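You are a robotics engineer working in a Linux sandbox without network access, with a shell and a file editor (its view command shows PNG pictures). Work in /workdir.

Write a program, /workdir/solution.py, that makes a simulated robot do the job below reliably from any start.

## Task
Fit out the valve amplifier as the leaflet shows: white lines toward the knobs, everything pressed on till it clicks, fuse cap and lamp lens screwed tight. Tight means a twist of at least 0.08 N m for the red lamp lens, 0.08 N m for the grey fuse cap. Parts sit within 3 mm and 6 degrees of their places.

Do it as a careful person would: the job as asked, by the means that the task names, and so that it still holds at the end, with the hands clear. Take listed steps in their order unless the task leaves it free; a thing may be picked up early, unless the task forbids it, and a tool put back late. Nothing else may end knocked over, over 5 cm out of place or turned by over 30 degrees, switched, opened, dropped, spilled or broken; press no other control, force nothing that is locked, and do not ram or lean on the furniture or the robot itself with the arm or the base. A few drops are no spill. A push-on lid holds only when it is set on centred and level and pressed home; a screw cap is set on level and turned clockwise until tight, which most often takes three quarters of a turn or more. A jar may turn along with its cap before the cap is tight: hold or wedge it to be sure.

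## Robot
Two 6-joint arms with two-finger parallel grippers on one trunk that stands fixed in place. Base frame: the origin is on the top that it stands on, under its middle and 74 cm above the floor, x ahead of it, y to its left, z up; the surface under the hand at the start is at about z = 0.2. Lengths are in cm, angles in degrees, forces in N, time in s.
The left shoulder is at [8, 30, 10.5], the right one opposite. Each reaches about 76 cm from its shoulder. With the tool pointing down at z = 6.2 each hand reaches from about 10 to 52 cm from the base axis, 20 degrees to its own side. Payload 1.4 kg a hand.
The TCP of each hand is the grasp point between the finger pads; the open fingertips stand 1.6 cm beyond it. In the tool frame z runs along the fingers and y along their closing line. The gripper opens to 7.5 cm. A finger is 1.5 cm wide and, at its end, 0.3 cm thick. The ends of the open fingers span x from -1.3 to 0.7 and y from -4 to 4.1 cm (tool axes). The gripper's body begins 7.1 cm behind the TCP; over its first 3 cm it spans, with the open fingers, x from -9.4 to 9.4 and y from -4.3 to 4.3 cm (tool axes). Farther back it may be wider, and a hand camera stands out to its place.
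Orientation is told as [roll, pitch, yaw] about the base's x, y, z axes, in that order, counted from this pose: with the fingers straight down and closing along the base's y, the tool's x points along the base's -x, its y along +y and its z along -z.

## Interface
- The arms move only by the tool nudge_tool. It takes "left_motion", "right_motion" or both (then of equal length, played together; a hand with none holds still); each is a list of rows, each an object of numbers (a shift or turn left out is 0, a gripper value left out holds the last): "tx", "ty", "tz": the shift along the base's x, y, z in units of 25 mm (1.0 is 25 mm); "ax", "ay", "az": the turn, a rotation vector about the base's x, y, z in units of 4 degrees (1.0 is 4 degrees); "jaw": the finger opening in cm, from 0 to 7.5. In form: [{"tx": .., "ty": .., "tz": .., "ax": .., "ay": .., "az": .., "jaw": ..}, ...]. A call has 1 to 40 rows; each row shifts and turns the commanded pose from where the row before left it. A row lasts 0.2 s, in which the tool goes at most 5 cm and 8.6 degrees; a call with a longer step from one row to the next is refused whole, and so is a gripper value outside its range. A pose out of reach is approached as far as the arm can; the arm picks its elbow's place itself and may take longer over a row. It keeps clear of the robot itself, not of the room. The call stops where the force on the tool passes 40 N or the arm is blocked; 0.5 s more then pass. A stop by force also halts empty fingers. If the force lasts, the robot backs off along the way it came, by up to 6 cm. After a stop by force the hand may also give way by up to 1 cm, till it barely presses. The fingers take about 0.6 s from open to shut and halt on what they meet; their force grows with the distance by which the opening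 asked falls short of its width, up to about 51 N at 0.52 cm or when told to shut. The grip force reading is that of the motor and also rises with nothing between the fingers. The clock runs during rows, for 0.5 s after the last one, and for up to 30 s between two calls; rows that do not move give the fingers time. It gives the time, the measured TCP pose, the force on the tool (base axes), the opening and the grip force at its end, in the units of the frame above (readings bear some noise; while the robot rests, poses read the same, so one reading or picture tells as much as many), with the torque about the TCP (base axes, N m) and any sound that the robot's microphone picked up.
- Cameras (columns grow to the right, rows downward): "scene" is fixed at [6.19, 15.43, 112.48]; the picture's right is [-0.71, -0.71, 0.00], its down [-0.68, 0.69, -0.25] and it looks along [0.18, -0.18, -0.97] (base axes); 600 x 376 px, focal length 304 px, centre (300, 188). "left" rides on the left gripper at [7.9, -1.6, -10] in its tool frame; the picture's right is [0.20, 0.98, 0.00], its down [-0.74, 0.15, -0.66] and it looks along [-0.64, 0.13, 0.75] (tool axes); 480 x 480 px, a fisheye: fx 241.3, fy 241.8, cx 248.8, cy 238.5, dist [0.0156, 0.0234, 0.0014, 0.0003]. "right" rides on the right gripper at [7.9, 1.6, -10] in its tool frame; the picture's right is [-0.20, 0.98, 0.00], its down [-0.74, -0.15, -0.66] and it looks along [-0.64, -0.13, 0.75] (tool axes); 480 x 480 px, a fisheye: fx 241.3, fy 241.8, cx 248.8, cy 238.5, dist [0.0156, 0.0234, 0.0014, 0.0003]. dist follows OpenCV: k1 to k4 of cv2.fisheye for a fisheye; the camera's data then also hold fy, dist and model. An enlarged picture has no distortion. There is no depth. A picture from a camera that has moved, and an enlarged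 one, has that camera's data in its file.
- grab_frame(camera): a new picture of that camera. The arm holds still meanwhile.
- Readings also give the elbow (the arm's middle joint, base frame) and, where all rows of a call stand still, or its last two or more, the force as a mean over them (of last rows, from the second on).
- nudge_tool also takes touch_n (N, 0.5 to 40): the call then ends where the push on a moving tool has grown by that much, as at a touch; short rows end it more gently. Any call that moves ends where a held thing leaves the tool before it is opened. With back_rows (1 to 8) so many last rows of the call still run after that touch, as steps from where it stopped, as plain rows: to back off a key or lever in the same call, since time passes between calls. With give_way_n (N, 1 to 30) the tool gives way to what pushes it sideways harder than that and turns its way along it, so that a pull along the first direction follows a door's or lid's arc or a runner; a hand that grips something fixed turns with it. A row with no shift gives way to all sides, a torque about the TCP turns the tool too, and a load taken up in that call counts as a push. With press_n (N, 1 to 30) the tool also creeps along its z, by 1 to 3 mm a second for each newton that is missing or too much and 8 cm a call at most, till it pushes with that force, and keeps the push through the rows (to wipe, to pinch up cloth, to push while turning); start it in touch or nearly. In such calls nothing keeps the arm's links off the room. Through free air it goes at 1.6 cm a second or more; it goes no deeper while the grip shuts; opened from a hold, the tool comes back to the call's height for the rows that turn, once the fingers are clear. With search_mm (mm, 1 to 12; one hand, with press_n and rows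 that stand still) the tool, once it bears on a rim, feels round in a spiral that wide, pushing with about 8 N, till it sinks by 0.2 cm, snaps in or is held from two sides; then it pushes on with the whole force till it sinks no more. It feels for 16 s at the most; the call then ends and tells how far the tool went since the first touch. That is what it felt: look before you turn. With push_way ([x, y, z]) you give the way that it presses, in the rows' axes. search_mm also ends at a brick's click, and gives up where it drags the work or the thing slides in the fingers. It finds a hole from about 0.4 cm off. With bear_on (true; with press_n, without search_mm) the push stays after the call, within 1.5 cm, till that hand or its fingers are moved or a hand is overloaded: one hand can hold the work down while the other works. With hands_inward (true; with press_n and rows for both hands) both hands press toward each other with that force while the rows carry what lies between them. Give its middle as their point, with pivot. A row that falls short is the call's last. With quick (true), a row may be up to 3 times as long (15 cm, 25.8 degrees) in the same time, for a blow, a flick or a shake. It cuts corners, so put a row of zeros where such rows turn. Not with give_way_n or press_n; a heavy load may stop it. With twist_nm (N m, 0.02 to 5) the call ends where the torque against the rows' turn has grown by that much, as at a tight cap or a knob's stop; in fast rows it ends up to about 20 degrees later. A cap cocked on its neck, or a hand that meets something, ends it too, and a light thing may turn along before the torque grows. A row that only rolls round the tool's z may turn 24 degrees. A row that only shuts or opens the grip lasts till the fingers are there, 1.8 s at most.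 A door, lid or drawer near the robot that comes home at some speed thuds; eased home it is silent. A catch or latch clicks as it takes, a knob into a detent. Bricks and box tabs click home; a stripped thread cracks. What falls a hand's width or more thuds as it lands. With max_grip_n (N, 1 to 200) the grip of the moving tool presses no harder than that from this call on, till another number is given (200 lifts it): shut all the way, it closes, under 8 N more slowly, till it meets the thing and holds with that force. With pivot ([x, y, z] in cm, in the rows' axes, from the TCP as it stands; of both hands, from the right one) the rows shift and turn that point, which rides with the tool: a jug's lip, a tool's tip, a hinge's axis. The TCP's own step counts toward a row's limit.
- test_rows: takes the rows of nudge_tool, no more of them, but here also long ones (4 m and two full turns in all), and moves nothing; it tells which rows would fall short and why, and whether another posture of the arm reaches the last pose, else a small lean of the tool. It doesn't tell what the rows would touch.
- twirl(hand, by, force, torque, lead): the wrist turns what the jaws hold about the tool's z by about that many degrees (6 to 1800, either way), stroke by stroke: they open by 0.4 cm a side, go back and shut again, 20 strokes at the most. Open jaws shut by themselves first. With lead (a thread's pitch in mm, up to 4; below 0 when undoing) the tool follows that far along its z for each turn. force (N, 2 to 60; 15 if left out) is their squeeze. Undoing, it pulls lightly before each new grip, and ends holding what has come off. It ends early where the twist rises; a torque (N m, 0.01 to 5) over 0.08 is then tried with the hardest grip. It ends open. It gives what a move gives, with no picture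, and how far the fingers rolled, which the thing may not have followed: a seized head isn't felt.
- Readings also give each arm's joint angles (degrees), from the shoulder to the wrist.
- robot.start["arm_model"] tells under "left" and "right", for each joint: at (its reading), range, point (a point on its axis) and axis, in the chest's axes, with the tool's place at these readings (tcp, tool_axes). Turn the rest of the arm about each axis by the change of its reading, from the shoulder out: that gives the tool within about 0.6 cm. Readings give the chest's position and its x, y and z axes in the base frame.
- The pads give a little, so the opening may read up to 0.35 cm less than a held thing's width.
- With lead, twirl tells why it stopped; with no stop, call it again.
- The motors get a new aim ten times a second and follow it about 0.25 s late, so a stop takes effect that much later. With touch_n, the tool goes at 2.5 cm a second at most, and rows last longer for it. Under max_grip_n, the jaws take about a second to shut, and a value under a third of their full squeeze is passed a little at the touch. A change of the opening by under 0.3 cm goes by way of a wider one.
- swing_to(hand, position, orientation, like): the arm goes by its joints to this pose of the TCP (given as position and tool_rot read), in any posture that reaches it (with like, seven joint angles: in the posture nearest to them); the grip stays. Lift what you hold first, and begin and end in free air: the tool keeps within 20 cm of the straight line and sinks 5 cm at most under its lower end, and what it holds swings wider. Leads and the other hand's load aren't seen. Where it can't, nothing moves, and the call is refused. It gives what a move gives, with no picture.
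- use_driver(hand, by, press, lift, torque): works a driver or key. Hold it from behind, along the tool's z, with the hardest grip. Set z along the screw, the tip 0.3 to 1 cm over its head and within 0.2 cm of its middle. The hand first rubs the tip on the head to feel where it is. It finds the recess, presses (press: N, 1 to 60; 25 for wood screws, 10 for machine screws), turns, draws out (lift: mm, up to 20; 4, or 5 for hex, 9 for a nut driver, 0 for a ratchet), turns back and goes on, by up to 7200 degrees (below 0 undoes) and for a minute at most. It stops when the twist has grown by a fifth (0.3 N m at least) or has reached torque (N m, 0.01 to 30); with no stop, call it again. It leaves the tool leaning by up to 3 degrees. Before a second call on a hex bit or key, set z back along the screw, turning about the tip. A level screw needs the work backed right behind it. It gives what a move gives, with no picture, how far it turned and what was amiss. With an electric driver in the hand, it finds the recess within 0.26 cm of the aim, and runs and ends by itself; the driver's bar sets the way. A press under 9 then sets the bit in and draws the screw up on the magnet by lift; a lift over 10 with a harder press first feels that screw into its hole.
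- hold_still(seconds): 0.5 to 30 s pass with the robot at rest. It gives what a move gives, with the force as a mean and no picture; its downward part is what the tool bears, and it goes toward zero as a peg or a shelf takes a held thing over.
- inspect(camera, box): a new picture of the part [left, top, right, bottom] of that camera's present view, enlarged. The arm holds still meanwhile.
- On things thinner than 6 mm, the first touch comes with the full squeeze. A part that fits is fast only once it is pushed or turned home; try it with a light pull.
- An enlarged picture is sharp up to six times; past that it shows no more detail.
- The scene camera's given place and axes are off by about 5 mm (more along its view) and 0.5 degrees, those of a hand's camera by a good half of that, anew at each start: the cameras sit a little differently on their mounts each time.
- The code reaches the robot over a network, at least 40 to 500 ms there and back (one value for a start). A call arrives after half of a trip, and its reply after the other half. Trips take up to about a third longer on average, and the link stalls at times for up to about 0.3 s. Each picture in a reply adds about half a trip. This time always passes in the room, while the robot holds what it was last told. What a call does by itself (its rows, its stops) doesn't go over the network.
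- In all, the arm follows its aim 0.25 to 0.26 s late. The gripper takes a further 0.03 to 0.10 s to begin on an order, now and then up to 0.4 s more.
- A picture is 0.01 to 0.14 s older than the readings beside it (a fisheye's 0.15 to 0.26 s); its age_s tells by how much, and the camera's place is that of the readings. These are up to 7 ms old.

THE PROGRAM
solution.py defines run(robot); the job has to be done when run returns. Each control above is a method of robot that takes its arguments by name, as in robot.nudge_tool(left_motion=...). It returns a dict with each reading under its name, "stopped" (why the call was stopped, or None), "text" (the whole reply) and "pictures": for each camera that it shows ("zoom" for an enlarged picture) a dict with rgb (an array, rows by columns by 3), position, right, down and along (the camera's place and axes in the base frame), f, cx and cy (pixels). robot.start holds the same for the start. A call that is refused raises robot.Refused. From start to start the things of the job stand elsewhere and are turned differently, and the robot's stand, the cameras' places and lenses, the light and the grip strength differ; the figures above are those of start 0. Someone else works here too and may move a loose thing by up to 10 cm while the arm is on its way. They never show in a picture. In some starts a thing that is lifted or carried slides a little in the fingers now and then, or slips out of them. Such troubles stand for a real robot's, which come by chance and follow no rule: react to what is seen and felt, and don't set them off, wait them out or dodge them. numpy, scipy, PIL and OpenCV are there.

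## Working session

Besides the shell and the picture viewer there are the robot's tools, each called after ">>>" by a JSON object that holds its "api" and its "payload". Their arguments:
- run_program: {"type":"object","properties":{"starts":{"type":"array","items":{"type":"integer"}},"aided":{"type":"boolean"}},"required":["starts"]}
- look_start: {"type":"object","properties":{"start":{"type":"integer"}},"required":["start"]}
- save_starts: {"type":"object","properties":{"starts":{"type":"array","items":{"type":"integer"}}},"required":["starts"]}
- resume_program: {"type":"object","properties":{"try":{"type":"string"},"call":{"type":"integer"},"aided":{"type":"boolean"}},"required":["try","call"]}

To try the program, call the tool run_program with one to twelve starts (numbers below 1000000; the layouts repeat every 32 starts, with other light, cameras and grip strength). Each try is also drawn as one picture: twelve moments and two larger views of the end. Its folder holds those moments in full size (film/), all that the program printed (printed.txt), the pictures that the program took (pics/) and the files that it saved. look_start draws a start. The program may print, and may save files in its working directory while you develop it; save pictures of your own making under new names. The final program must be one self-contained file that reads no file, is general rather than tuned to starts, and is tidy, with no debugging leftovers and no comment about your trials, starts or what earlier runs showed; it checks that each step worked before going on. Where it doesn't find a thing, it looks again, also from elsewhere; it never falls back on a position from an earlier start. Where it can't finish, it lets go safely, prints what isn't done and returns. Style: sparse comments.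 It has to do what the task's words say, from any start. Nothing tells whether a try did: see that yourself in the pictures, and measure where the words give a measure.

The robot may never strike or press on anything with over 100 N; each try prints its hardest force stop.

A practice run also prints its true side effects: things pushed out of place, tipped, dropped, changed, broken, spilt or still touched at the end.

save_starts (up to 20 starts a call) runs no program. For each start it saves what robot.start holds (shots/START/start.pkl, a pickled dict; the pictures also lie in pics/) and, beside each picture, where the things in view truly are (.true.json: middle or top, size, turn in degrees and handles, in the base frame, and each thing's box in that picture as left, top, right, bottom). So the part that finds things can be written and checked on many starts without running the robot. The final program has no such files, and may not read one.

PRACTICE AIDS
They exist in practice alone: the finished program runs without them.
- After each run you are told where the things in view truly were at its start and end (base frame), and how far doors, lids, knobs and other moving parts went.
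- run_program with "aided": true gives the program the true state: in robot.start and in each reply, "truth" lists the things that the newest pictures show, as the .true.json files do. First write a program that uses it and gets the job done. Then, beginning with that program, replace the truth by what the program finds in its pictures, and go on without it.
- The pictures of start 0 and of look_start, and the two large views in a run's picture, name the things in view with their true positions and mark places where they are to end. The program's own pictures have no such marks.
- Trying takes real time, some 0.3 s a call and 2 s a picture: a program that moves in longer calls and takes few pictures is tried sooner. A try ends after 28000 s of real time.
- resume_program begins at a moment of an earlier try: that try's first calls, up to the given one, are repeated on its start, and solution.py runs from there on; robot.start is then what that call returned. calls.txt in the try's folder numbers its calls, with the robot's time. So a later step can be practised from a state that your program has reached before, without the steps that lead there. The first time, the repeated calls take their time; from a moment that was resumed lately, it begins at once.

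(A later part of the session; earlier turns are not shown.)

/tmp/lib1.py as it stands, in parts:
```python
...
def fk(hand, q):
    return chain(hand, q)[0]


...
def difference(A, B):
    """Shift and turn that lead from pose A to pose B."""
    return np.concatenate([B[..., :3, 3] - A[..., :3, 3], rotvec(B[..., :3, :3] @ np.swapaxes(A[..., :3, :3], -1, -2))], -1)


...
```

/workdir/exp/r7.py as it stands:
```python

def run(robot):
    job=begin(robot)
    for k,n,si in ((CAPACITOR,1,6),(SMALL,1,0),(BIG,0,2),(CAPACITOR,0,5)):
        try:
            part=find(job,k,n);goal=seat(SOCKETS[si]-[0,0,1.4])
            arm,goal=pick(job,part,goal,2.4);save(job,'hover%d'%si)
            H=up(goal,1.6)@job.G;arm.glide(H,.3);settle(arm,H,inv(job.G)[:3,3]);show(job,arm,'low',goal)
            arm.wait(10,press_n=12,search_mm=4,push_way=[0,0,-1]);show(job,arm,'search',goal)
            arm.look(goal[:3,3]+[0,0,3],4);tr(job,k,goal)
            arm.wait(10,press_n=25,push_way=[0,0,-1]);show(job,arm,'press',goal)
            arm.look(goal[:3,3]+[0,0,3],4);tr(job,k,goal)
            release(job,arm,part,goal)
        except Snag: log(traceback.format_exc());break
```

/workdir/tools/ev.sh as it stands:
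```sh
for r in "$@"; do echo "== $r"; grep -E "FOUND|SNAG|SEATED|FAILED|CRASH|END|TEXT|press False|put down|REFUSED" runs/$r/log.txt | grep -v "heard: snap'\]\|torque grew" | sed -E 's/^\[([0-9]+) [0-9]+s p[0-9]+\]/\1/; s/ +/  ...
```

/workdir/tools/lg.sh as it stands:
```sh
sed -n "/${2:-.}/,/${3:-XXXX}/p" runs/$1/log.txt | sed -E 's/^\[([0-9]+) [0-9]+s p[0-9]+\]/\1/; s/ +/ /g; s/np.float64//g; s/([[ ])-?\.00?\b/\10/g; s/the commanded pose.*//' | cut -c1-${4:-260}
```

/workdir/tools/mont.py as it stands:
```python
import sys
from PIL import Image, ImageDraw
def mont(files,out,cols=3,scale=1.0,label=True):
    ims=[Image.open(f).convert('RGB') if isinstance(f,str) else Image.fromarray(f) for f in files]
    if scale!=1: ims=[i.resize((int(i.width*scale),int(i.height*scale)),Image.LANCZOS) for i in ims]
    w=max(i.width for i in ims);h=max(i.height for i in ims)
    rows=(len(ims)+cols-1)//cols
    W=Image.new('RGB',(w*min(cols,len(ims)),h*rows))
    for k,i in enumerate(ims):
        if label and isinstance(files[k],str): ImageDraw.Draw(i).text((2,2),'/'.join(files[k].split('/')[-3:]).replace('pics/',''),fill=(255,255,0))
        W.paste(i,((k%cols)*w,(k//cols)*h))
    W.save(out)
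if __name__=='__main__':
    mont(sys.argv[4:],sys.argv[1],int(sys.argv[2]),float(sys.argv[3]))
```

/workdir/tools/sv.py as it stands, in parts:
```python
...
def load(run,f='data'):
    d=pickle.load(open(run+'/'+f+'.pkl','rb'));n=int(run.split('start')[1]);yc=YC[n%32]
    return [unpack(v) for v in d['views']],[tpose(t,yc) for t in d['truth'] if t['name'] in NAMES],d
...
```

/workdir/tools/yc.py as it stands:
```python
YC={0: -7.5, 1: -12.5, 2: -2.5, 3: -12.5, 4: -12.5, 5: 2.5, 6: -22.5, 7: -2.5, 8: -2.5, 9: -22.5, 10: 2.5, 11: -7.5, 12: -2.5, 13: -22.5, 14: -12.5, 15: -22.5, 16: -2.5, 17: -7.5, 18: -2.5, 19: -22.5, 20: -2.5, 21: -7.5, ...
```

View /tmp/m.png

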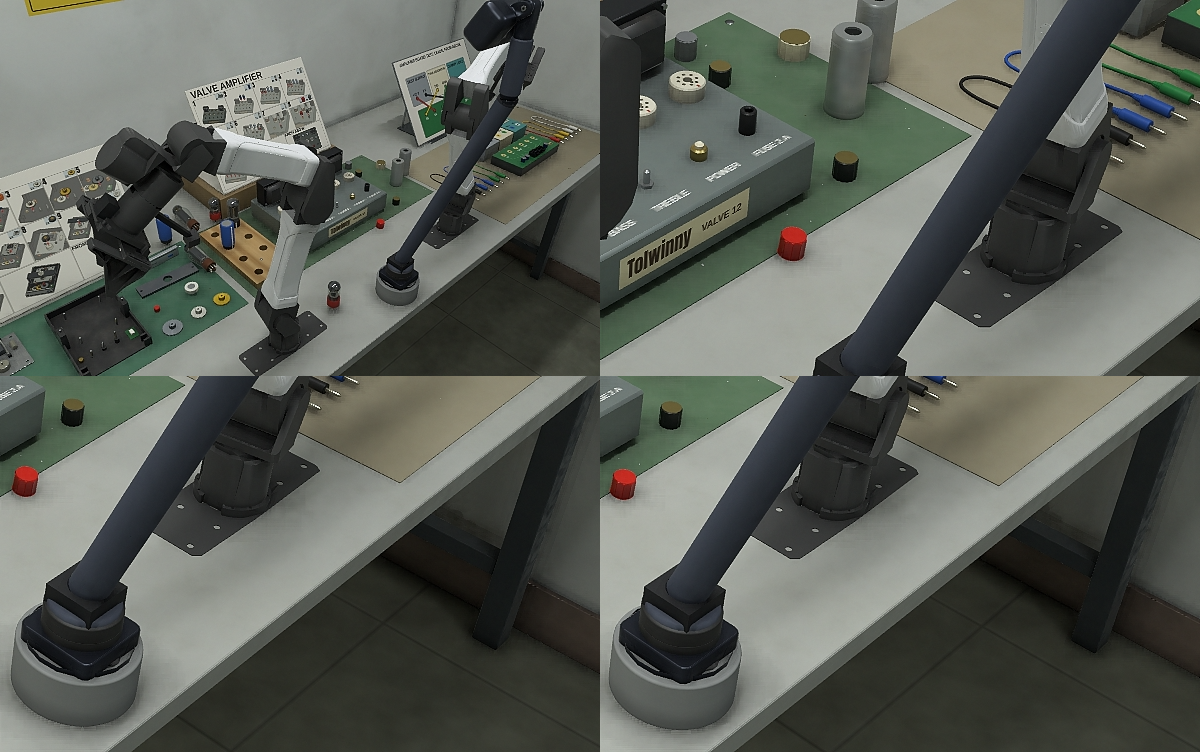

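```bash
cd /workdir && python3 - <<'EOF'
import glob,json,numpy as np
L={}
for f in glob.glob('shots/*/pics/*scene.json')+glob.glob('runs/028*/pics/000_scene.json'):
    d=json.load(open(f));n=int(f.split('/')[1].split('start')[-1]);L[n]=np.round(d['position']).astype(int).tolist()
print(' '.join('%d:%s'%(n,str(L[n]).replace(' ','')) for n in sorted(L)))
EOF
for r in 66 68 82; do echo == $r; sh tools/lg.sh 028_start$r FOUND XXXX 150 | grep -v "reg \|line \|heard" | awk '/FOUND/{s=$1" FOUND";for(i=3;i<=NF;i++){if($i~/\?/)s=s" "$i};print s;next}{print}' | head -48; done
```

```text
0:[6,15,112] 1:[-12,31,92] 2:[12,-9,110] 3:[4,-2,109] 4:[10,-37,110] 5:[-2,5,116] 6:[-10,39,90] 7:[-7,98,99] 8:[-5,-8,107] 9:[4,-41,112] 10:[0,-11,111] 11:[-2,15,118] 12:[10,-6,110] 13:[10,-21,114] 14:[0,-22,111] 15:[8,-11,114] 16:[-2,12,115] 17:[-9,-31,141] 18:[-11,-71,122] 19:[9,-39,114] 20:[-3,-3,106] 21:[12,16,109] 22:[-17,-16,148] 24:[5,-16,115] 25:[0,22,108] 26:[-4,-23,148] 27:[3,6,112] 28:[-5,-49,142] 29:[6,-2,115] 30:[-7,1,145] 31:[-9,-53,143] 38:[-2,-29,113] 64:[-52,78,89] 66:[9,-2,110] 67:[4,8,107] 68:[4,-33,110] 69:[-14,4,112] 73:[5,-30,114] 75:[-9,-50,146] 77:[6,-1,111] 81:[-27,92,85] 82:[-5,-62,84] 85:[11,-3,111] 100:[-19,-81,121] 101:[2,27,115] 103:[-16,-63,84] 104:[0,-12,108] 105:[-6,1,109] 106:[2,-11,111] 107:[3,25,116] 108:[7,-11,109] 109:[5,-6,112] 110:[-8,-20,145] 111:[3,35,97] 112:[-4,-9,115] 113:[-5,-35,141] 114:[-27,-74,111] 115:[-7,-7,113] 116:[9,-30,106] 117:[6,17,107] 118:[-15,-19,113] 120:[2,-6,116]
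== 66
107 FOUND
107 RAKE k[14.4 -12.2 1.1]
107 study T[9.8 23.0 5.6]
111 study 2 [-.24 .02 .05][0 .2 0] proof 0.21 (55/30) sh [-.01 0 .03] [.09 .04 -.05] ERR[0 0 .1] tilt0/0 yaw-164
111 pick T[9.6 23.0 5.7] left turn0 tilt20 h6.8 jaw+2.4 cost 18.0
114 pick 1 [-.03 .05 0][.5 .3 0] proof 0.19 (58/18) sh [.02 .07 -.05] ERR[0 0 .1] tilt1/0 yaw0
120 grip 3.2 True
121 RAKE k[14.4 -12.2 1.1]
121 seat the rack[10 23]-10 turn-0 tilt20 h6.7
126 measure 2 [.07 -.08 .05][-.2 -.5 0] 0.62 sh [.01 -.01 -.01] [-.01 .01 .01] ERR[0 .1 .1] tilt2/2 yaw-1
133 press True dip:0.57 2:0.05 3:-0.01 4:-0.03 4:-0.03
136 RACKED T[9.6 23.0 5.6]
136 pick T[9.6 23.0 5.6] left turn0 tilt20 h6.8 jaw+2.4 cost 18.0
139 pick 1 [-.01 .04 0][.5 .1 0] proof 0.12 (52/17) sh [0 .04 -.03] ERR[.1 0 0] tilt0/0 yaw1
143 grip 3.2 True
144 RAKE k[14.4 -12.2 1.1]
144 seat the rack[10 23]-10 turn0 tilt20 h6.8
149 measure 2 [-.04 -.12 .08][-.2 .3 0] 0.56 sh [.01 -.01 -.01] [-.01 .01 .01] ERR[0 0 .1] tilt2/1 yaw0
159 press True dip:0.62 2:0.08 3:0.01 4:-0.02 4:-0.01
162 RACKED T[9.6 23.0 5.6]
162 pick T[9.6 23.0 5.6] left turn0 tilt20 h6.8 jaw+2.4 cost 18.0
165 pick 1 [-.01 .04 0][.5 .1 0] proof 0.13 (53/17) sh [0 .13 0] ERR[.1 0 0] tilt0/0 yaw0
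170 grip 3.17 True
171 RAKE k[14.4 -12.2 1.1]
171 seat the rack[10 23]-10 turn0 tilt20 h6.7
177 measure 2 [-.01 -.14 .06][-.1 .3 0] 0.56 sh [.01 -.01 -.01] [-.01 .01 .01] ERR[0 0 .1] tilt1/1 yaw0
185 press True dip:0.69 2:0.06 3:0.00 4:-0.02 4:-0.02
188 RACKED T[9.6 23.0 5.6]
188 pick T[9.6 23.0 5.6] left turn0 tilt20 h6.8 jaw+2.4 cost 18.0
191 pick 1 [-.01 .04 0][.4 .1 0] proof 0.14 (52/19) sh [-.03 .14 0] ERR[.1 0 0] tilt0/0 yaw0
197 grip 3.16 True
198 RAKE k[14.4 -12.2 1.1]
198 seat the rack[10 23]-10 turn-0 tilt20 h6.6
204 measure 2 [-.03 -.17 .06][0 .3 0] 0.56 sh [.02 -.01 -.01] [-.02 0 .01] ERR[0 0 0] tilt1/1 yaw1
212 press True dip:0.21 2:0.02 3:-0.01 4:-0.03 4:-0.03
215 RACKED T[9.6 23.0 5.6]
215 pick T[9.6 23.0 5.6] left turn0 tilt20 h6.8 jaw+2.4 cost 18.0
218 pick 1 [-.01 .03 0][.4 .1 0] proof 0.16 (55/19) sh [-.03 .09 .03] ERR[.1 0 0] tilt0/0 yaw1
224 grip 3.17 True
225 RAKE k[14.4 -12.2 1.1]
225 seat the rack[10 23]-10 turn-0 tilt20 h6.8
231 measure 2 [.01 -.13 .05][-.2 0 0] 0.52 sh [.01 -.01 -.01] [-.01 .01 .01] ERR[-.1 -.1 .1] tilt1/1 yaw1
238 press True dip:0.60 2:0.10 3:0.07 4:0.02 4:0.02
241 RACKED T[9.6 23.0 5.6]
241 pick T[9.6 23.0 5.6] left turn0 tilt20 h6.8 jaw+2.4 cost 18.0
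244 pick 1 [-.02 .04 0][.4 .2 0] proof 0.15 (54/19) sh [-.04 .12 -.01] ERR[.1 0 0] tilt0/0 yaw0
250 grip 3.18 True
251 RAKE k[14.4 -12.2 1.1]
== 68
182 FOUND
196 survey 200 6
199 verify 1 B[3.2 23.0 6.4] proof 0.16 (63/8) sh [-.01 .03 .02] ERR[0 .1 0] tilt0/0 yaw-171
202 verify 1 f[-9.7 23.1 1.8] proof -0.09 (73/0) sh [-.09 .07 .04] ERR[-.2 .2 0] tilt2/0
205 verify 1 T[15.0 .2 1.8]L133 proof -0.26 (27/4) sh [-.08 -.03 0] ERR[-5.2 -33.3 .1] tilt94/90
208 verify 1 T[12.0 -12.5 4.8]L15 proof -0.43 (18/2) sh [-.09 -.09 -.04] ERR[-8.2 -46.2 3.2] tilt136/90
211 verify 1 T[14.0 2.4 4.7]L160 proof -0.42 (20/1) sh [.28 .03 .09] ERR[-5.5 -31.0 3.2] tilt46/90
214 verify 1 T[14.4 8.2 4.8]L151 proof -0.33 (20/4) sh [.01 .03 .05] ERR[-5.6 -25.3 3.2] tilt52/90
217 verify 1 cap[19.0 -23.9 1.2] proof -0.40 (25/5) sh [-.12 -.21 -.13] ERR[37.7 -25.8 0] tilt1/0
220 verify 1 cap[20.8 -23.9 1.2] proof -0.35 (26/8) sh [-.14 -.05 -.09] ERR[39.4 -25.5 0] tilt3/0
223 verify 1 cap[25.6 -24.1 1.2] proof -0.65 (21/0) sh [-.10 -.09 -.29] ERR[44.3 -25.7 0] tilt2/0
226 verify 1 cap[16.6 -23.4 1.2] proof -0.62 (26/0) sh [.08 0 .08] ERR[35.6 -24.9 .1] tilt1/0
226 FOUND T? f? cap?
257 survey 1181 16
260 verify 1 T[20.1 33.4 1.8]L-158 proof 0.05 (57/4) sh [-.08 .07 -.10] ERR[-.1 .1 .1] tilt89/90
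263 verify 2 T[20.1 33.4 1.8]L-158 proof 0.01 (54/4) sh [-.13 .09 -.08] [.09 .02 -.26] ERR[0 .1 0] tilt90/90
266 verify 1 f[-9.7 22.9 1.8] proof 0.12 (68/13) sh [.09 .05 .10] ERR[.1 0 0] tilt1/0
269 verify 1 cap[17.6 -23.7 1.2] proof -0.48 (19/4) sh [-.16 .02 -.19] ERR[36.2 -25.2 0] tilt1/0
272 verify 1 cap[-24.9 35.1 1.2] proof -0.41 (21/7) sh [.07 -.01 .01] ERR[-5.9 33.5 .1] tilt1/0
275 verify 1 cap[-16.8 30.1 1.2] proof -0.44 (18/7) sh [.27 -.01 -.08] ERR[2.5 28.6 0] tilt1/0
279 verify 1 cap[-24.9 33.4 1.2] proof -0.31 (24/13) sh [.14 .02 .05] ERR[-5.7 31.9 .1] tilt2/0
279 FOUND cap?
279 RAKE k[14.5 -15.7 1.1]
279 study C[-22.4 23.4 4.5]
284 study 2 [-.22 0 -.09][-.1 .2 0] proof 0.27 (61/30) sh [.01 0 -.04] [-.36 -.01 .01] ERR[0 .1 0] tilt0/0 yaw153
284 pick C[-22.6 23.4 4.5] right turn50 tilt15 h7.8 jaw+2.4 cost 2.9
288 pick 1 [.01 -.03 0][-.4 0 0] proof 0.32 (62/47) sh [.30 .18 -.11] ERR[0 .1 0] tilt1/0 yaw0
291 grip 3.4 True
295 measure 1 [.14 .11 .03][1.0 -.4 0] 0.56 sh [.08 -.02 .02] ERR[.2 0 -.2] tilt5/5 yaw0
297 trail [13.8 -11.8 8.0] [-.06 .06 -.05][.2 .2 .3] 3.4
301 home 3 5.0 [.78 -.02 -.99][.5 -.7 -.4] [7 30 74 60 -1 -5]
301 trail [13.8 -11.8 .9] [.78 -.02 -.99][.5 -.7 -.4] 3.39
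305 home 3 2.7 [.79 .14 -.50][.1 -.8 .1] [5 30 73 61 -1 -3]
305 trail [13.8 -13.8 .9] [.79 .14 -.50][.1 -.8 .1] 3.39
308 trail [14.2 -15.9 .9] [.34 .06 .02][.1 -.6 .2] 3.39
309 trail [14.2 -17.9 .9] [-.28 -.03 -.07][.1 .5 -.3] 3.39
310 trail [14.2 -19.9 .9] [-.17 .06 -.06][.1 .2 -.1] 3.39
314 trail [14.2 -21.9 .9] [.07 -.03 .22][.1 -.1 0] 3.39
317 trail [13.8 -20.9 .9] [-.19 -.03 -.18][.1 .4 0] 3.39
318 seat None turn53 tilt15 h7.8
318 SNAG no place to put the blue capacitor down @ persist:2148 <lambda>:2185 rake:2119 set_aside:2198 insert:2012 put_down:1902
319 STEP 0 C cpu52 real763
319 seat None turn53 tilt15 h7.8
319 SNAG no place to put the blue capacitor down @ persist:2148 <lambda>:2371 fit:2159 insert:2012 put_down:1902
320 seat None turn53 tilt15 h7.8
320 SNAG no place to put the blue capacitor down @ persist:2148 <lambda>:2371 fit:2159 insert:2012 put_down:1902
321 seat None turn53 tilt15 h7.8
321 SNAG no place to put the blue capacitor down @ persist:2148 <lambda>:2371 fit:2159 insert:2012 put_down:1902
== 82
113 FOUND
128 survey 200 6
131 verify 1 T[9.5 15.9 11.2] proof -0.36 (24/2) sh [-.21 -.19 -.16] ERR[-9.0 -19.2 9.6] tilt1/90 yaw101
134 verify 1 T[9.2 -15.8 11.2] proof -0.43 (18/2) sh [-.16 .30 -.15] ERR[-9.3 -50.1 9.6] tilt3/90 yaw101
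137 verify 1 T[10.5 -6.4 7.8]L91 proof -0.25 (35/2) sh [-.30 .07 -.09] ERR[-8.2 -41.1 6.2] tilt88/90
137 FOUND T?
169 survey 1151 16
172 verify 1 T[18.0 34.1 1.8]L75 proof 0.02 (37/28) sh [.07 .31 -.14] ERR[-.1 -.2 .1] tilt92/90
175 verify 2 T[18.0 34.1 1.8]L75 proof -0.04 (33/24) sh [.09 .28 -.41] [.01 .09 -.06] ERR[0 -.1 0] tilt94/90
178 verify 1 T[17.6 35.6 1.8]L-113 proof -0.19 (30/7) sh [.24 .14 -.11] ERR[-.1 1.0 .2] tilt79/90
181 verify 1 T[15.8 31.7 1.8]L59 proof -0.35 (21/3) sh [.03 .31 -.11] ERR[-2.3 -2.5 .1] tilt91/90
184 verify 1 T[16.1 31.4 5.1] proof -0.18 (26/10) sh [.19 .23 .03] ERR[-1.7 -3.0 3.5] tilt2/90 yaw101
184 FOUND T?
184 RAKE lens[14.7 .2 1.0]
184 study C[-23.0 15.7 4.5]
188 study 2 [0 0 -.09][1.0 -.1 0] proof 0.22 (51/51) sh [.01 .01 -.04] [-.16 -.21 -.01] ERR[0 .1 0] tilt1/0 yaw-130
192 study 3 [-.03 -.04 -.03][.3 .3 0] proof 0.23 (52/51) sh [0 .01 -.01] [-.12 -.11 -.03] [.09 -.13 -.13] ERR[0 0 0] tilt0/0 yaw19
192 pick C[-23.1 15.6 4.5] right turn150 tilt20 h7.8 jaw+2.4 cost 4.5
196 pick 1 [0 -.06 0][-.8 0 0] proof 0.37 (65/57) sh [.14 .16 -.13] ERR[0 0 0] tilt1/0 yaw-0
199 grip 3.4 True
200 RAKE lens[14.7 .2 1.0]
200 seat None turn150 tilt20 h7.7
200 SNAG no place to put the blue capacitor down @ persist:2148 <lambda>:2185 rake:2093 set_aside:2198 insert:2012 put_down:1902
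201 RAKE lens[14.7 .2 1.0]
201 seat None turn150 tilt20 h7.7
201 SNAG no place to put the blue capacitor down @ persist:2148 <lambda>:2185 rake:2093 set_aside:2198 insert:2012 put_down:1902
202 RAKE lens[14.7 .2 1.0]
202 seat None turn150 tilt20 h7.7
202 SNAG no place to put the blue capacitor down @ persist:2148 <lambda>:2185 rake:2093 set_aside:2198 insert:2012 put_down:1902
203 RAKE lens[14.7 .2 1.0]
203 seat None turn150 tilt20 h7.7
203 SNAG no place to put the blue capacitor down @ persist:2148 <lambda>:2185 rake:2093 set_aside:2198 insert:2012 put_down:1902
204 RAKE lens[14.7 .2 1.0]
204 seat None turn150 tilt20 h7.7
204 SNAG no place to put the blue capacitor down @ persist:2148 <lambda>:2185 rake:2093 set_aside:2198 insert:2012 put_down:1902
204 CRASH Stuck('dev cap') run:2362 prepare:2185 persist:2144 _rec:2334
204 seat None turn150 tilt20 h7.7
205 END ['C', 'C', 'r', 'r', 'can', 'can', 'B', 'B', 'T', 'f', 'lens', 'cap', 'K', 'k', 'k'] cpu43 real591
```

```bash
cd /workdir && ls runs/028_start68/film runs/028_start68/pics | tail -22 | tr '\n' ' '; sed -n '295,320p' runs/028_start68/calls.txt | tr '\n' ';'; rm -f /tmp/m.png; python3 tools/mont.py /tmp/m.png 2 0.8 $(ls runs/028_start68/film/* | tail -4) runs/028_start68/pics/295_zoom.png
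```

```text
294_zoom.json 294_zoom.png 297_zoom.json 297_zoom.png 300_zoom.json 300_zoom.png 304_zoom.json 304_zoom.png 307_zoom.json 307_zoom.png 310_zoom.json 310_zoom.png 314_zoom.json 314_zoom.png 317_zoom.json 317_zoom.png 320_zoom.json 320_zoom.png 324_zoom.json 324_zoom.png 332_zoom.json 332_zoom.png 295 437.1 s inspect;296 438.0 s nudge_tool;297 439.1 s nudge_tool;298 443.3 s nudge_tool;299 444.3 s nudge_tool;300 445.3 s nudge_tool;301 446.3 s nudge_tool;302 448.2 s nudge_tool;303 449.2 s nudge_tool;304 450.2 s nudge_tool;305 451.2 s nudge_tool;306 453.0 s nudge_tool;307 454.0 s nudge_tool;308 455.0 s nudge_tool;309 456.7 s nudge_tool;310 458.3 s nudge_tool;311 459.9 s nudge_tool;312 460.9 s nudge_tool;313 461.9 s nudge_tool;314 462.9 s nudge_tool;315 464.1 s nudge_tool;316 465.1 s nudge_tool;317 466.1 s nudge_tool;318 469.3 s nudge_tool;319 471.6 s nudge_tool;320 473.1 s nudge_tool;Traceback (most recent call last):
  File "/workdir/tools/mont.py", line 14, in <module>
    mont(sys.argv[4:],sys.argv[1],int(sys.argv[2]),float(sys.argv[3]))
    ~~~~^^^^^^^^^^^^^^^^^^^^^^^^^^^^^^^^^^^^^^^^^^^^^^^^^^^^^^^^^^^^^^
  File "/workdir/tools/mont.py", line 4, in mont
    ims=[Image.open(f).convert('RGB') if isinstance(f,str) else Image.fromarray(f) for f in files]
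         ~~~~~~~~~~^^^
    fp = builtins.open(filename, "rb")
FileNotFoundError: [Errno 2] No such file or directory: 'runs/028_start68/pics/295_zoom.png'
```

View /tmp/m.png

```text
The path /tmp/m.png does not exist. Please provide a valid path.
```

```bash
cd /workdir && ls runs/028_start68/film | tr '\n' ' '; python3 -c "
from PIL import Image;import glob
print([Image.open(f).size for f in sorted(glob.glob('runs/028_start68/film/*'))[-4:]])"; rm -f /tmp/m.png; python3 tools/mont.py /tmp/m.png 2 0.7 $(ls runs/028_start68/film/* | tail -4 | head -3) runs/028_start68/pics/332_zoom.png
```

```text
00_0s.png 01_22s.png 02_43s.png 03_65s.png 04_91s.png 05_122s.png 06_170s.png 07_214s.png 08_266s.png 09_336s.png 10_406s.png 11_482s.png [(640, 400), (640, 400), (640, 400), (640, 400)]
```

View /tmp/m.png

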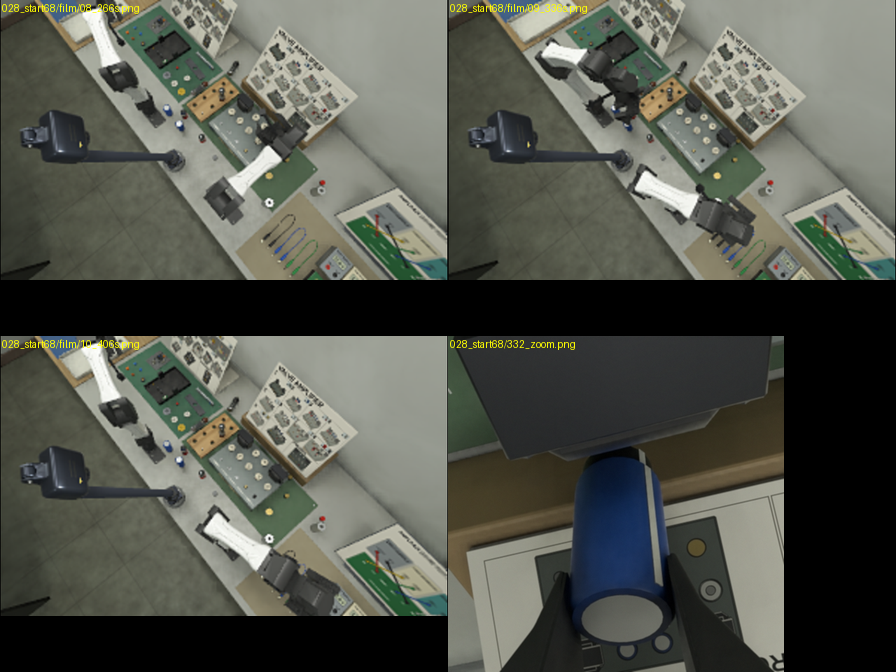

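```bash
cd /workdir && for r in 67 69 38 77 85; do N=70 W=125 sh tools/ev.sh 028_start$r | grep -v SEATED | sed -E 's/persist:[0-9]+ <lambda>:[0-9]+ //; s/press False (dip:[0-9.]+).* ([0-9]+:[0-9.]+)$/pF \1 \2/' | sed -n '1p;14,$p' | awk '/ pF /{printf "%s; ",$0;next}{print}'; done; echo; grep -h "STEP\|END" runs/028_start73/log.txt | cut -c1-60 | tr '\n' ' '
```

```text
== 028_start67
320 put down B[-21.1 20.2 1.9]L29
374 put down B[-25.2 24.5 1.9]L-30
471 put down T[-25.4 22.3 1.6]L-29
562 SNAG the fuse is not where it was @ fit:2157 fetch:2087 pick:1847
579 FOUND f?
627 FOUND f[15.7 -22.3 .4]L-900.0 ERR[25.3 -45.3 -1.4]
631 FAILED 9 neither hand can get at the fuse
917 pF dip:1.18 6:1.13; 956 pF dip:1.18 6:1.18; 995 pF dip:1.19 6:1.19; 1034 pF dip:1.12 6:1.11; 1036 SNAG the small black knob does not go on @ fit:2159 insert:2018
1074 pF dip:1.08 6:1.01; 1113 pF dip:1.14 6:1.11; 1152 pF dip:1.11 6:1.12; 1191 pF dip:1.11 6:1.08; 1193 SNAG the small black knob does not go on @ fit:2159 insert:2018
1231 pF dip:1.17 6:1.18; 1270 pF dip:1.29 6:1.28; 1309 pF dip:1.05 6:1.02; 1348 pF dip:1.09 6:1.08; 1350 SNAG the small black knob does not go on @ fit:2159 insert:2018
1388 pF dip:1.05 6:1.04; 1427 pF dip:1.05 6:1.03; 1466 pF dip:1.08 6:1.06; 1505 pF dip:1.15 6:1.08; 1507 SNAG the small black knob does not go on @ fit:2159 insert:2018
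1545 pF dip:1.15 6:1.13; 1584 pF dip:1.10 6:1.07; 1623 pF dip:1.14 6:1.08; 1662 pF dip:1.16 6:1.08; 1664 SNAG the small black knob does not go on @ fit:2159 insert:2018
1664 FAILED 14 dev cap
1673 put down k[19.7 38.1 .9]
1674 END ['can', 'f', 'k'] cpu72 real3469
== 028_start69
1181 pF dip:0.93 6:1.01; 1183 SNAG the small black knob does not go on @ fit:2159 insert:2018
1223 pF dip:1.0 6:1.06; 1263 pF dip:0.98 6:1.05; 1303 pF dip:0.99 6:1.05; 1343 pF dip:1.02 6:1.01; 1345 SNAG the small black knob does not go on @ fit:2159 insert:2018
1384 pF dip:1.05 6:1.01; 1423 pF dip:0.97 6:0.96; 1462 pF dip:0.97 6:0.99; 1501 pF dip:1.03 6:0.98; 1503 SNAG the small black knob does not go on @ fit:2159 insert:2018
1541 pF dip:1.05 6:1.06; 1580 pF dip:1.01 6:1.0; 1619 pF dip:1.03 6:1.02; 1658 pF dip:1.03 6:1.02; 1660 SNAG the small black knob does not go on @ fit:2159 insert:2018
1698 pF dip:1.05 6:1.01; 1737 pF dip:1.07 6:1.04; 1777 pF dip:1.02 6:1.01; 1817 pF dip:1.07 6:1.05; 1819 SNAG the small black knob does not go on @ fit:2159 insert:2018
1819 FAILED 14 dev cap
1828 put down k[19.6 38.0 1.0]
1829 END ['B', 'k'] cpu84 real3931
== 028_start38
1255  None ["right hand : row 15 (row 15: the arm would meet the robot's body; short by 2.8 cm and 6.0 degrees)"]
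1255 SNAG the right arm was stopped on its way @ fit:2157 fetch:2087 pick:1841 reach:1461 go:1313 
1263  None ["right hand : row 16 (row 16: the arm would meet the robot's body; short by 2.7 cm and 6.0 degrees)"]
1263 SNAG the right arm was stopped on its way @ fit:2157 fetch:2087 pick:1841 reach:1461 go:1313 
1271  None ["right hand : row 15 (row 15: the arm would meet the robot's body; short by 2.5 cm and 5.0 degrees)"]
1271 SNAG the right arm was stopped on its way @ fit:2157 fetch:2087 pick:1841 reach:1461 go:1313 
1279  None ["right hand : row 23 (row 23: the arm would meet the robot's body; short by 1.6 cm and 2.0 degrees)"]
1279 SNAG the right arm was stopped on its way @ fit:2157 fetch:2087 pick:1841 reach:1461 go:1313 
1287  None ["right hand : row 18 (row 18: the arm would meet the robot's body; short by 1.5 cm and 2.0 degrees)"]
1287 SNAG the right arm was stopped on its way @ fit:2157 fetch:2087 pick:1841 reach:1461 go:1313 
1287 FAILED 13 dev cap
1295  None ["right hand : row 18 (row 18: the arm would meet the robot's body; short by 1.5 cm and 2.0 degrees)"]
1295 SNAG the right arm was stopped on its way @ fit:2157 fetch:2087 pick:1841 reach:1461 go:1313 
1303  None ["right hand : row 18 (row 18: the arm would meet the robot's body; short by 1.5 cm and 2.0 degrees)"]
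1303 SNAG the right arm was stopped on its way @ fit:2157 fetch:2087 pick:1841 reach:1461 go:1313 
1311  None ["right hand : row 15 (row 15: the arm would meet the robot's body; short by 2.5 cm and 6.0 degrees)"]
1311 SNAG the right arm was stopped on its way @ fit:2157 fetch:2087 pick:1841 reach:1461 go:1313 
1319  None ["right hand : row 16 (row 16: the arm would meet the robot's body; short by 2.6 cm and 5.0 degrees)"]
1319 SNAG the right arm was stopped on its way @ fit:2157 fetch:2087 pick:1841 reach:1461 go:1313 
1327  None ["right hand : row 16 (row 16: the arm would meet the robot's body; short by 2.8 cm and 6.0 degrees)"]
1327 SNAG the right arm was stopped on its way @ fit:2157 fetch:2087 pick:1841 reach:1461 go:1313 
1327 FAILED 14 dev cap
1329 END ['k', 'k'] cpu128 real3107
== 028_start77
1089  None ['left hand : row 28 (row 28: the arm would meet the other arm; short by 1.6 cm and 4.0 degrees)']
1089 SNAG the left arm was stopped on its way @ fit:2159 insert:2010 offer:1972 aimed_views:1931 g
1158 END [] cpu79 real3053
== 028_start85
433 pF dip:1.06 4:1.0; 435 SNAG the small red valve does not go on @ fit:2159 insert:2018
452 pF dip:0.97 4:0.91; 470 pF dip:1.04 4:0.99; 540 put down r[-17.2 -37.7 1.6]L59
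727 put down B[-25.1 .1 2.3]L0
828 put down T[-21.0 11.5 1.6]L60
1144 SNAG the small black knob is not where it was @ fit:2157 fetch:2087 pick:1847
1157 FOUND
1161 SNAG the small black knob is not where it was @ fit:2157 fetch:2087 pick:1847
1174 FOUND
1179 SNAG the small black knob is not where it was @ fit:2157 fetch:2087 pick:1847
1195 FOUND
1200 SNAG the small black knob is not where it was @ fit:2157 fetch:2087 pick:1847
1215 FOUND
1242 END [] cpu72 real2575

[105 167s p41] STEP 0 C cpu22 real272 [135 208s p48] STEP 1 C cpu27 real361 [166 252s p55] STEP 2 r cpu29 real449 [198 295s p62] STEP 3 r cpu32 real534 [229 345s p69] STEP 4 can cpu35 real618 [263 397s p74] STEP 5 can cpu36 real707 [315 478s p83] STEP 6 B cpu37 real812 [380 576s p95] STEP 7 B cpu41 real954 [486 736s p111] STEP 8 T cpu45 real1154 [624 963s p134] STEP 9 f cpu52 real1440 [660 1014s p140] STEP 10 lens cpu53 real1500 [835 1294s p145] STEP 11 cap cpu54 real1883 [931 1486s p150] STEP 12 K cpu55 real2138 [962 1528s p156] STEP 13 k cpu56 real2217 [996 1578s p161] STEP 14 k cpu57 real2290 [1041 1648s p173] END [] cpu59 real2364 
```

```bash
cd /workdir && sh tools/lg.sh 028_start85 "^.21[0-9] " "^.262 " 150 | grep -v "heard" | head -24;  sh tools/lg.sh 028_start85 "^.36[0-9] " "^.399 " 150 | grep -v "heard" | head -20
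```

```text
210 grip 3.39 True
211 seat the rack[-3 23]-20 turn100 tilt-10 h6.3
218 reg [.04 -.01 .01] 0.95 way [0 -.3 .9]
218 reg [-.11 -.10 .03] 0.95 way [-.8 -.1 .6]
218 measure 2 [.02 .05 .08][-.2 -.3 0] 0.59 sh [-.03 .01 .01] [.03 -.01 -.01] ERR[.1 .1 0] tilt0/1 yaw-34
218 line True 33.8 unseen 0 yaw-0
218 seat the rack[-3 23]20 turn66 tilt-10 h6.3
223 reg [.04 -.02 .03] 0.94 way [.1 -.3 .9]
223 reg [-.16 -.01 .03] 0.95 way [-.8 -.3 .5]
223 measure 2 [-.02 -.02 .08][-.1 .2 0] 0.54 sh [-.02 0 .01] [.02 0 -.01] ERR[0 0 .1] tilt2/2 yaw-0
223 line True 0.2 unseen 0 yaw0
233 press False dip:1.06 2:1.08 3:1.07 4:1.06 4:1.05
235 seat the rack[-3 23]20 turn66 tilt-10 h6.2
240 reg [.01 -.01 .02] 0.93 way [.1 -.3 .9]
240 reg [-.23 .05 -.01] 0.94 way [-.8 -.3 .5]
240 measure 2 [.03 -.01 .03][0 .1 0] 0.56 sh [-.02 0 .01] [.02 0 -.01] ERR[0 0 .1] tilt1/1 yaw-0
240 line True -0.0 unseen 0 yaw-0
248 press False dip:1.06 2:1.12 3:1.11 4:1.10 4:1.10
250 seat the rack[-3 23]20 turn66 tilt-10 h6.1
255 reg [-.01 -.09 .02] 0.93 way [.1 -.3 .9]
255 reg [-.22 .03 -.05] 0.95 way [-.8 -.3 .5]
255 measure 2 [.01 .08 -.02][.1 0 0] 0.56 sh [-.01 0 .02] [.01 0 -.02] ERR[.1 0 .1] tilt0/0 yaw-0
255 line True -0.1 unseen 0 yaw-0
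262 press False dip:1.04 2:1.11 3:1.09 4:1.08 4:1.08
361 reg [.09 .05 .13] 0.91 way [-.5 -.7 .5]
361 measure 3 [-.02 .04 -.05][.1 .1 0] 0.45 sh [-.05 .17 -.11] [-.01 -.01 .02] [.01 .01 -.02] ERR[0 0 .1] tilt1/1 yaw-1
361 line True -0.0 unseen 0 yaw-1
361 seat the rack[-3 29]110 turn-20 tilt-49 h5.3
366 reg [0 0 0] 0.00 way [.1 .2 1.0]
366 reg [.04 .20 .04] 0.92 way [.3 -.7 .6]
366 measure 2 [-.04 .19 -.08][0 -.1 0] 0.54 sh [0 0 .17] [0 0 0] ERR[-.1 .1 0] tilt1/1 yaw-1
366 line True 0.7 unseen 0 yaw-0
369 reg [-.08 -.01 .13] 0.91 way [-.4 -.6 .7]
369 measure 3 [.02 -.04 .01][.1 .1 0] 0.53 sh [-.03 .04 .12] [-.01 .01 .01] [.01 -.01 -.01] ERR[.1 .1 .1] tilt1/1 yaw-0
369 line True -0.1 unseen 0 yaw-0
375 press False dip:1.03 2:0.99 3:0.99 4:0.96 4:0.94
377 seat the rack[-3 29]120 turn-20 tilt-49 h5.4
389 reg [0 0 0] 0.00 way [.1 .2 1.0]
389 reg [-.05 -.02 0] 0.64 way [.2 -.2 1.0]
389 measure 2 [-.03 -.14 .07][-.5 .1 0] 0.45 sh [.05 .20 .09] [0 0 0] ERR[-.1 0 .1] tilt3/3 yaw-0
389 line True 0.7 unseen 0 yaw1
392 reg [.04 .06 .05] 0.95 way [-.4 -.8 .5]
392 measure 3 [.04 -.04 .02][.3 -.1 0] 0.44 sh [-.06 .20 -.08] [.01 0 .01] [-.01 -.01 -.01] ERR[0 0 .1] tilt3/3 yaw1
392 measure 3 [.03 -.03 .01][0 0 0] 0.42 sh [-.04 .18 -.05] [-.01 .01 .01] [.01 -.01 -.01] ERR[0 0 .1] tilt3/3 yaw1
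```

```bash
cd /workdir && sh tools/lg.sh 028_start69 "STEP 14" "^.1101 " 170 | grep -v "heard" | head -24;  sh tools/lg.sh 028_start67 "STEP 14" "^.917 " 170 | grep -v "heard" | head -20; sed -n '226,234p' runs/028_start85/calls.txt | tr '\n' ';'; grep -l search_mm exp/*.py
```

```text
1000 STEP 14 k cpu74 real2255
1000 study k[-23.5 -18.2 1.1]
1001 study 1 [-.09 .19 .01][-.4 -.4 0] proof 0.16 (60/45) sh [0 .01 0] ERR[0 0 .1] tilt1/0
1001 pick k[-23.6 -18.0 1.1] left turn70 tilt40 h1.4 jaw+2.4 cost 5.1
1005 pick 1 [0 0 0][0 .2 0] proof 0.34 (80/36) sh [-.03 -.22 -.01] ERR[0 0 .1] tilt0/0
1020 home 8 4.8 [.57 .09 -.04][-2.8 4.0 -3.0] [-75 21 110 10 -28 -28]
1021 grip 2.08 True
1022 seat the treble shaft[-7 0]-120 turn67 tilt44 h1.4
1037 home 14 4.0 [.62 .49 -.05][-4.8 4.6 -4.0] [-41 -13 130 19 -19 -5]
1041 reg [.12 -.11 .14] 0.69 way [-.5 .8 .4]
1041 reg [0 .06 .01] 0.66 way [-.6 -.5 .7]
1041 measure 2 [-.14 .10 -.13][0 -.3 0] 0.70 sh [-.01 .03 0] [.01 -.03 0] ERR[0 0 0] tilt6/7
1055 home 14 23.3 [.98 .63 -.44][-6.7 3.3 -13.7] [-37 -11 130 18 -29 -16]
1060 press False dip:0.95 2:1.13 3:1.04 4:1.04 6:0.99
1062 seat the treble shaft[-7 0]-120 turn67 tilt44 h1.5
1078 home 14 4.1 [.65 .51 .12][-4.9 3.7 -2.7] [-42 -14 130 18 -17 -4]
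1082 reg [.13 -.06 .10] 0.69 way [-.5 .8 .4]
1082 reg [.01 .09 -.01] 0.65 way [-.7 -.4 .6]
1082 measure 2 [-.03 -.05 .07][-.7 .4 0] 0.76 sh [-.02 .03 -.01] [.02 -.03 .01] ERR[-.1 0 -.1] tilt7/7
1096 home 14 13.6 [.52 .44 .11][-8.0 7.6 -3.9] [-39 -12 130 18 -23 -4]
1101 press False dip:0.99 2:1.10 3:1.08 4:1.07 6:1.04
861 STEP 14 k cpu63 real1979
861 study k[-24.5 -.1 1.1]
862 study 1 [0 0 -.06][-.8 -.2 0] proof 0.12 (67/14) sh [0 0 -.03] ERR[0 0 0] tilt1/0
862 pick k[-24.5 -.1 1.0] left turn80 tilt20 h1.4 jaw+2.4 cost 1.6
866 pick 1 [0 0 0][-.1 .2 0] proof 0.35 (76/57) sh [-.16 -.22 .02] ERR[0 0 0] tilt1/0
877 home 8 2.3 [.27 .03 .05][-1.0 4.2 -.5] [-81 28 93 39 -9 -23]
878 grip 2.08 True
879 seat the treble shaft[-7 0]-170 turn80 tilt22 h1.4
894 home 14 2.6 [.48 .19 .02][-.4 2.7 -.6] [-58 46 44 75 -16 -35]
898 reg [-.03 -.10 0] 0.62 way [0 .7 .7]
898 reg [-.10 .04 -.10] 0.30 way [-.8 -.1 .6]
898 measure 2 [0 .21 .11][1.0 1.3 -.1] 0.80 sh [0 0 0] [-.19 -.41 -.03] ERR[0 .2 0] tilt4/5
912 home 14 13.2 [.54 .38 -.22][.9 4.3 -1.0] [-58 46 45 74 -16 -36]
917 press False dip:1.18 2:1.22 3:1.20 4:1.18 6:1.13
226 342.6 s nudge_tool;227 343.5 s nudge_tool;228 344.5 s nudge_tool;229 347.1 s nudge_tool;230 348.2 s nudge_tool;231 349.4 s nudge_tool;232 350.6 s nudge_tool;233 351.7 s nudge_tool;234 352.9 s nudge_tool;exp/r7.py
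```

```bash
cd /workdir && cat > /tmp/t.py <<'EOF'
import sys;sys.path[:0]=['tools']
from sv import *
def F(v,d=1): return '['+' '.join('%.*f'%(d,x) for x in np.ravel(v))+']'
for r in ('69','67'):
    for f in sorted(glob.glob('runs/028_start%s/state*.pkl'%r))[1::1 if r=='69' else 3]:
        k,n,A,P,sc=pickle.load(open(f,'rb'));a=A[0]
        print(r,k,n,'L',int(a['adrift']),F(a['aim']-a['q']),F(a['stick'][1]-a['stick'][0]),'R',int(A[1]['adrift']),F(A[1]['aim']-A[1]['q']))
EOF
python3 /tmp/t.py; grep -h "REFUSED" runs/028*/log.txt | cut -c1-200 | head; grep -n -A12 search_mm exp/r7.py | cut -c1-200 | head -30
```

```text
69 1 222 L 0 [-0.5 0.6 0.9 -2.1 -1.0 1.0] [0.0 0.0 0.0 0.0 0.0 0.0] R 0 [0.1 -2.6 -0.2 0.7 -0.1 -0.1]
69 2 345 L 0 [0.3 -2.9 1.0 0.3 -1.0 -0.5] [-0.2 -1.9 1.2 -1.6 -0.4 0.1] R 0 [0.5 -0.4 1.1 -2.0 0.6 -0.9]
69 3 381 L 0 [-0.3 1.3 0.6 1.5 -1.2 -1.4] [-0.2 -1.9 1.2 -1.6 -0.4 0.1] R 0 [0.8 -2.1 -1.1 1.5 -1.4 -1.2]
69 4 413 L 0 [-0.2 -1.1 1.0 -0.8 -1.3 -1.6] [-0.2 -1.9 1.2 -1.6 -0.4 0.1] R 0 [0.6 -1.7 -1.6 1.6 -1.1 -1.0]
69 5 440 L 0 [0.3 -1.5 -1.0 1.9 -0.9 -0.9] [-0.2 -1.8 0.9 -0.9 0.1 0.0] R 0 [0.5 1.0 0.7 -1.2 0.7 -0.8]
69 6 466 L 0 [-0.4 0.6 1.1 1.4 -0.9 0.3] [-0.2 -1.8 0.9 -0.9 0.1 0.0] R 0 [0.2 -1.7 1.0 1.5 -0.3 -0.1]
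69 7 542 L 0 [0.3 -2.4 -0.0 0.8 -0.8 -0.7] [0.1 -1.8 0.8 -0.5 0.0 -0.4] R 0 [0.0 -0.6 1.1 -1.6 -0.6 -0.4]
69 8 681 L 0 [-0.0 0.5 0.7 -2.3 -1.1 0.3] [0.1 -1.8 0.8 -0.5 0.0 -0.4] R 0 [0.3 0.9 1.1 1.1 -1.2 -0.5]
69 9 739 L 0 [-0.4 -1.3 1.4 1.0 0.8 0.7] [-0.1 -1.1 0.8 -1.5 0.1 -0.3] R 0 [0.3 1.5 0.1 -0.2 1.0 0.0]
69 10 774 L 0 [-0.1 -2.1 -0.6 0.9 -0.2 -0.1] [-0.0 -1.0 1.7 -0.9 -0.2 -0.2] R 0 [0.5 -0.5 0.7 1.5 0.7 1.0]
69 11 858 L 0 [0.3 0.9 -1.4 2.0 1.3 -1.5] [-0.0 -1.0 1.7 -0.9 -0.2 -0.2] R 0 [-0.1 -1.2 -1.4 1.8 -0.8 -1.1]
69 12 946 L 0 [0.2 -0.3 -1.7 3.0 1.6 0.3] [-0.4 0.5 0.1 2.3 2.3 -0.1] R 0 [-0.5 -1.1 -1.4 1.6 1.1 -0.8]
69 13 971 L 0 [-2.5 -5.5 3.9 -4.1 0.6 6.3] [-0.4 0.5 0.1 2.3 2.3 -0.1] R 0 [0.1 -2.1 -0.9 1.1 -0.2 0.0]
69 14 1000 L 0 [-4.1 -3.5 2.7 -1.5 2.8 4.2] [-0.4 0.5 0.1 2.3 2.3 -0.1] R 0 [-0.3 -1.8 -1.6 1.9 1.0 0.9]
67 1 135 L 0 [-0.2 -1.1 0.2 -0.5 -0.7 0.6] [0.0 0.0 0.0 0.0 0.0 0.0] R 0 [-0.4 -1.6 -1.1 0.9 0.9 0.5]
67 4 250 L 0 [-0.5 -1.3 0.6 -0.7 1.0 0.6] [0.2 -1.7 -0.3 0.1 -0.0 -0.4] R 0 [-0.5 -1.6 -1.1 0.8 1.2 0.8]
67 7 352 L 0 [-0.5 -1.9 0.9 1.3 1.0 0.4] [0.1 0.1 -0.6 0.3 0.1 -0.2] R 0 [-0.2 -0.4 1.1 -0.7 1.4 1.5]
67 10 631 L 0 [-0.3 1.9 -1.9 -1.0 -0.5 -1.1] [0.2 1.0 -1.6 -0.6 -0.1 -0.0] R 0 [0.1 -0.0 0.1 -0.7 0.1 -0.6]
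67 13 835 L 0 [-1.9 -2.5 2.4 -4.2 0.8 6.0] [0.2 1.0 -1.6 -0.6 -0.1 -0.0] R 0 [0.5 -1.6 -1.4 1.5 -1.2 -0.9]
9:            arm.wait(10,press_n=12,search_mm=4,push_way=[0,0,-1]);show(job,arm,'search',goal)
10-            arm.look(goal[:3,3]+[0,0,3],4);tr(job,k,goal)
11-            arm.wait(10,press_n=25,push_way=[0,0,-1]);show(job,arm,'press',goal)
12-            arm.look(goal[:3,3]+[0,0,3],4);tr(job,k,goal)
13-            release(job,arm,part,goal)
14-        except Snag: log(traceback.format_exc());break
```

```bash
cd /workdir && cat > /tmp/t.py <<'EOF'
import sys;sys.path[:0]=['tools']
from sv import *
def F(v,d=1): return '['+' '.join('%.*f'%(d,x) for x in np.ravel(v))+']'
for f in sorted(glob.glob('runs/028_start*/state*.pkl')):
    k,n,A,P,sc=pickle.load(open(f,'rb'))
    for a in A:
        if abs(a['aim']-a['q']).max()>3.3 or (k==12 and a['hand']=='left' and f[14:16] in('67','69')): print(f[9:16],k,n,a['hand'],'q',F(a['q'],0),'tcp',F(fk(a['hand'],a['q'])[:3,3],0),F(difference(fk(a['hand'],a['aim']),fk(a['hand'],a['q']))))
EOF
python3 /tmp/t.py;  sh tools/lg.sh 028_start69 "^.93[0-9] " "STEP 13" 150 | grep -v "heard" | head -34; sed -n '938,971p' runs/028_start69/calls.txt | tr '\n' ';' | sed 's/ s nudge_tool//g'
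```

```text
start38 14 1287 left q [74 -14 80 62 0 0] tcp [15 61 33] [1.4 1.8 -0.6 0.7 -1.2 -0.9]
start67 9 554 left q [-60 27 53 71 -35 -41] tcp [22 -13 23] [-0.4 0.3 0.1 0.1 -0.6 1.2]
start67 12 808 left q [75 -15 81 63 -1 -0] tcp [14 60 33] [0.9 0.9 -0.7 -0.1 -0.6 -2.5]
start67 13 835 left q [-2 -2 110 63 -79 -22] tcp [30 13 22] [0.9 0.8 -0.0 -0.6 -1.4 0.5]
start69 12 946 left q [75 -16 81 63 -1 0] tcp [14 60 33] [0.8 0.8 -0.3 0.8 -1.0 -1.6]
start69 13 971 left q [22 -19 111 81 -60 -101] tcp [30 27 22] [1.2 1.2 0.1 -0.2 0.3 -0.7]
start69 14 1000 left q [3 -28 112 72 -44 -63] tcp [27 22 21] [1.4 0.9 0.5 -1.2 -0.5 0.2]
start73 13 962 left q [-25 37 50 87 -70 -109] tcp [41 -2 22] [0.4 -0.2 0.8 -0.6 -0.0 -1.5]
start73 14 996 left q [-20 -3 111 35 -51 56] tcp [32 5 22] [0.9 -0.1 0.6 -1.3 -2.4 1.1]
start75 12 957 left q [75 -16 82 63 -1 -1] tcp [14 60 33] [0.6 0.1 0.1 2.4 -0.6 -2.3]
start75 13 985 left q [11 -9 124 60 -73 -1] tcp [28 18 19] [0.3 0.2 0.5 0.1 -1.9 2.4]
start81 1 260 left q [-9 43 31 78 -38 105] tcp [54 8 27] [0.4 -0.0 0.4 1.1 -1.1 0.2]
start85 12 1088 left q [75 -16 82 63 -2 -1] tcp [14 59 33] [0.9 -0.2 -0.1 1.7 -1.4 -3.4]
start85 13 1114 left q [-0 -10 119 62 -79 -20] tcp [27 14 22] [1.2 -0.1 0.4 -2.3 -2.0 1.0]
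start85 14 1139 left q [-95 -36 161 -23 76 95] tcp [19 3 19] [0.6 -0.4 0.9 -2.0 -3.1 1.9]
936 TEXT nudge_tool stopped in row 3 (right hand): the torque grew by the amount asked; 
936 stroke False 5 of 150 0.18 2.13 Mz -0.23
943 TEXT nudge_tool stopped in row 3 (right hand): the torque grew by the amount asked; 
943 stroke False 5 of 150 0.18 2.13 Mz -0.23
946 STEP 12 K cpu72 real2139
946 study K[5.5 -27.3 1.1]
948 study 1 [.16 -.06 0][-.6 -2.1 0] proof 0.17 (59/49) sh [0 0 0] ERR[0 0 -.1] tilt2/0
948 pick K[5.6 -27.3 1.1] right turn-170 tilt30 h1.4 jaw+2.4 cost 1.7
951 pick 1 [-.02 0 0][-.1 1.4 0] proof 0.19 (64/41) sh [.10 .13 .09] ERR[0 0 -.1] tilt1/0
955 grip 3.04 True
956 seat the volume shaft[-7 12]-130 turn-170 tilt30 h1.4
963 reg [.05 -.04 .08] 0.66 way [-.5 -.6 .6]
963 reg [-.07 -.05 -.01] 0.65 way [-.1 .9 .5]
963 measure 2 [0 .08 -.05][0 .4 0] 0.58 sh [-.01 0 -.02] [.01 0 .02] ERR[0 0 -.1] tilt1/1
967 press True dip:0.15 2:-0.13
971 IN K True
971 SEATED K [0 0 0] yaw tilt 0 fitted True
971 STEP 13 k cpu73 real2202
938 1579.1 s swing_to;939 1580.1;940 1581.1;941 1582.1;942 1583.7;943 1584.8;944 1586.0;945 1586.9 s swing_to;946 1588.3;947 1594.2;948 1594.3 s inspect;949 1598.1;950 1598.9;951 1599.0 s inspect;952 1600.5;953 1601.6;954 1602.6;955 1604.2;956 1605.8;957 1609.9;958 1610.9;959 1611.9;960 1612.0 s inspect;961 1616.8;962 1617.6;963 1617.7 s inspect;964 1618.9;965 1619.9;966 1622.5;967 1623.8;968 1625.0;969 1626.5;970 1628.0;971 1628.1 s inspect;
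```

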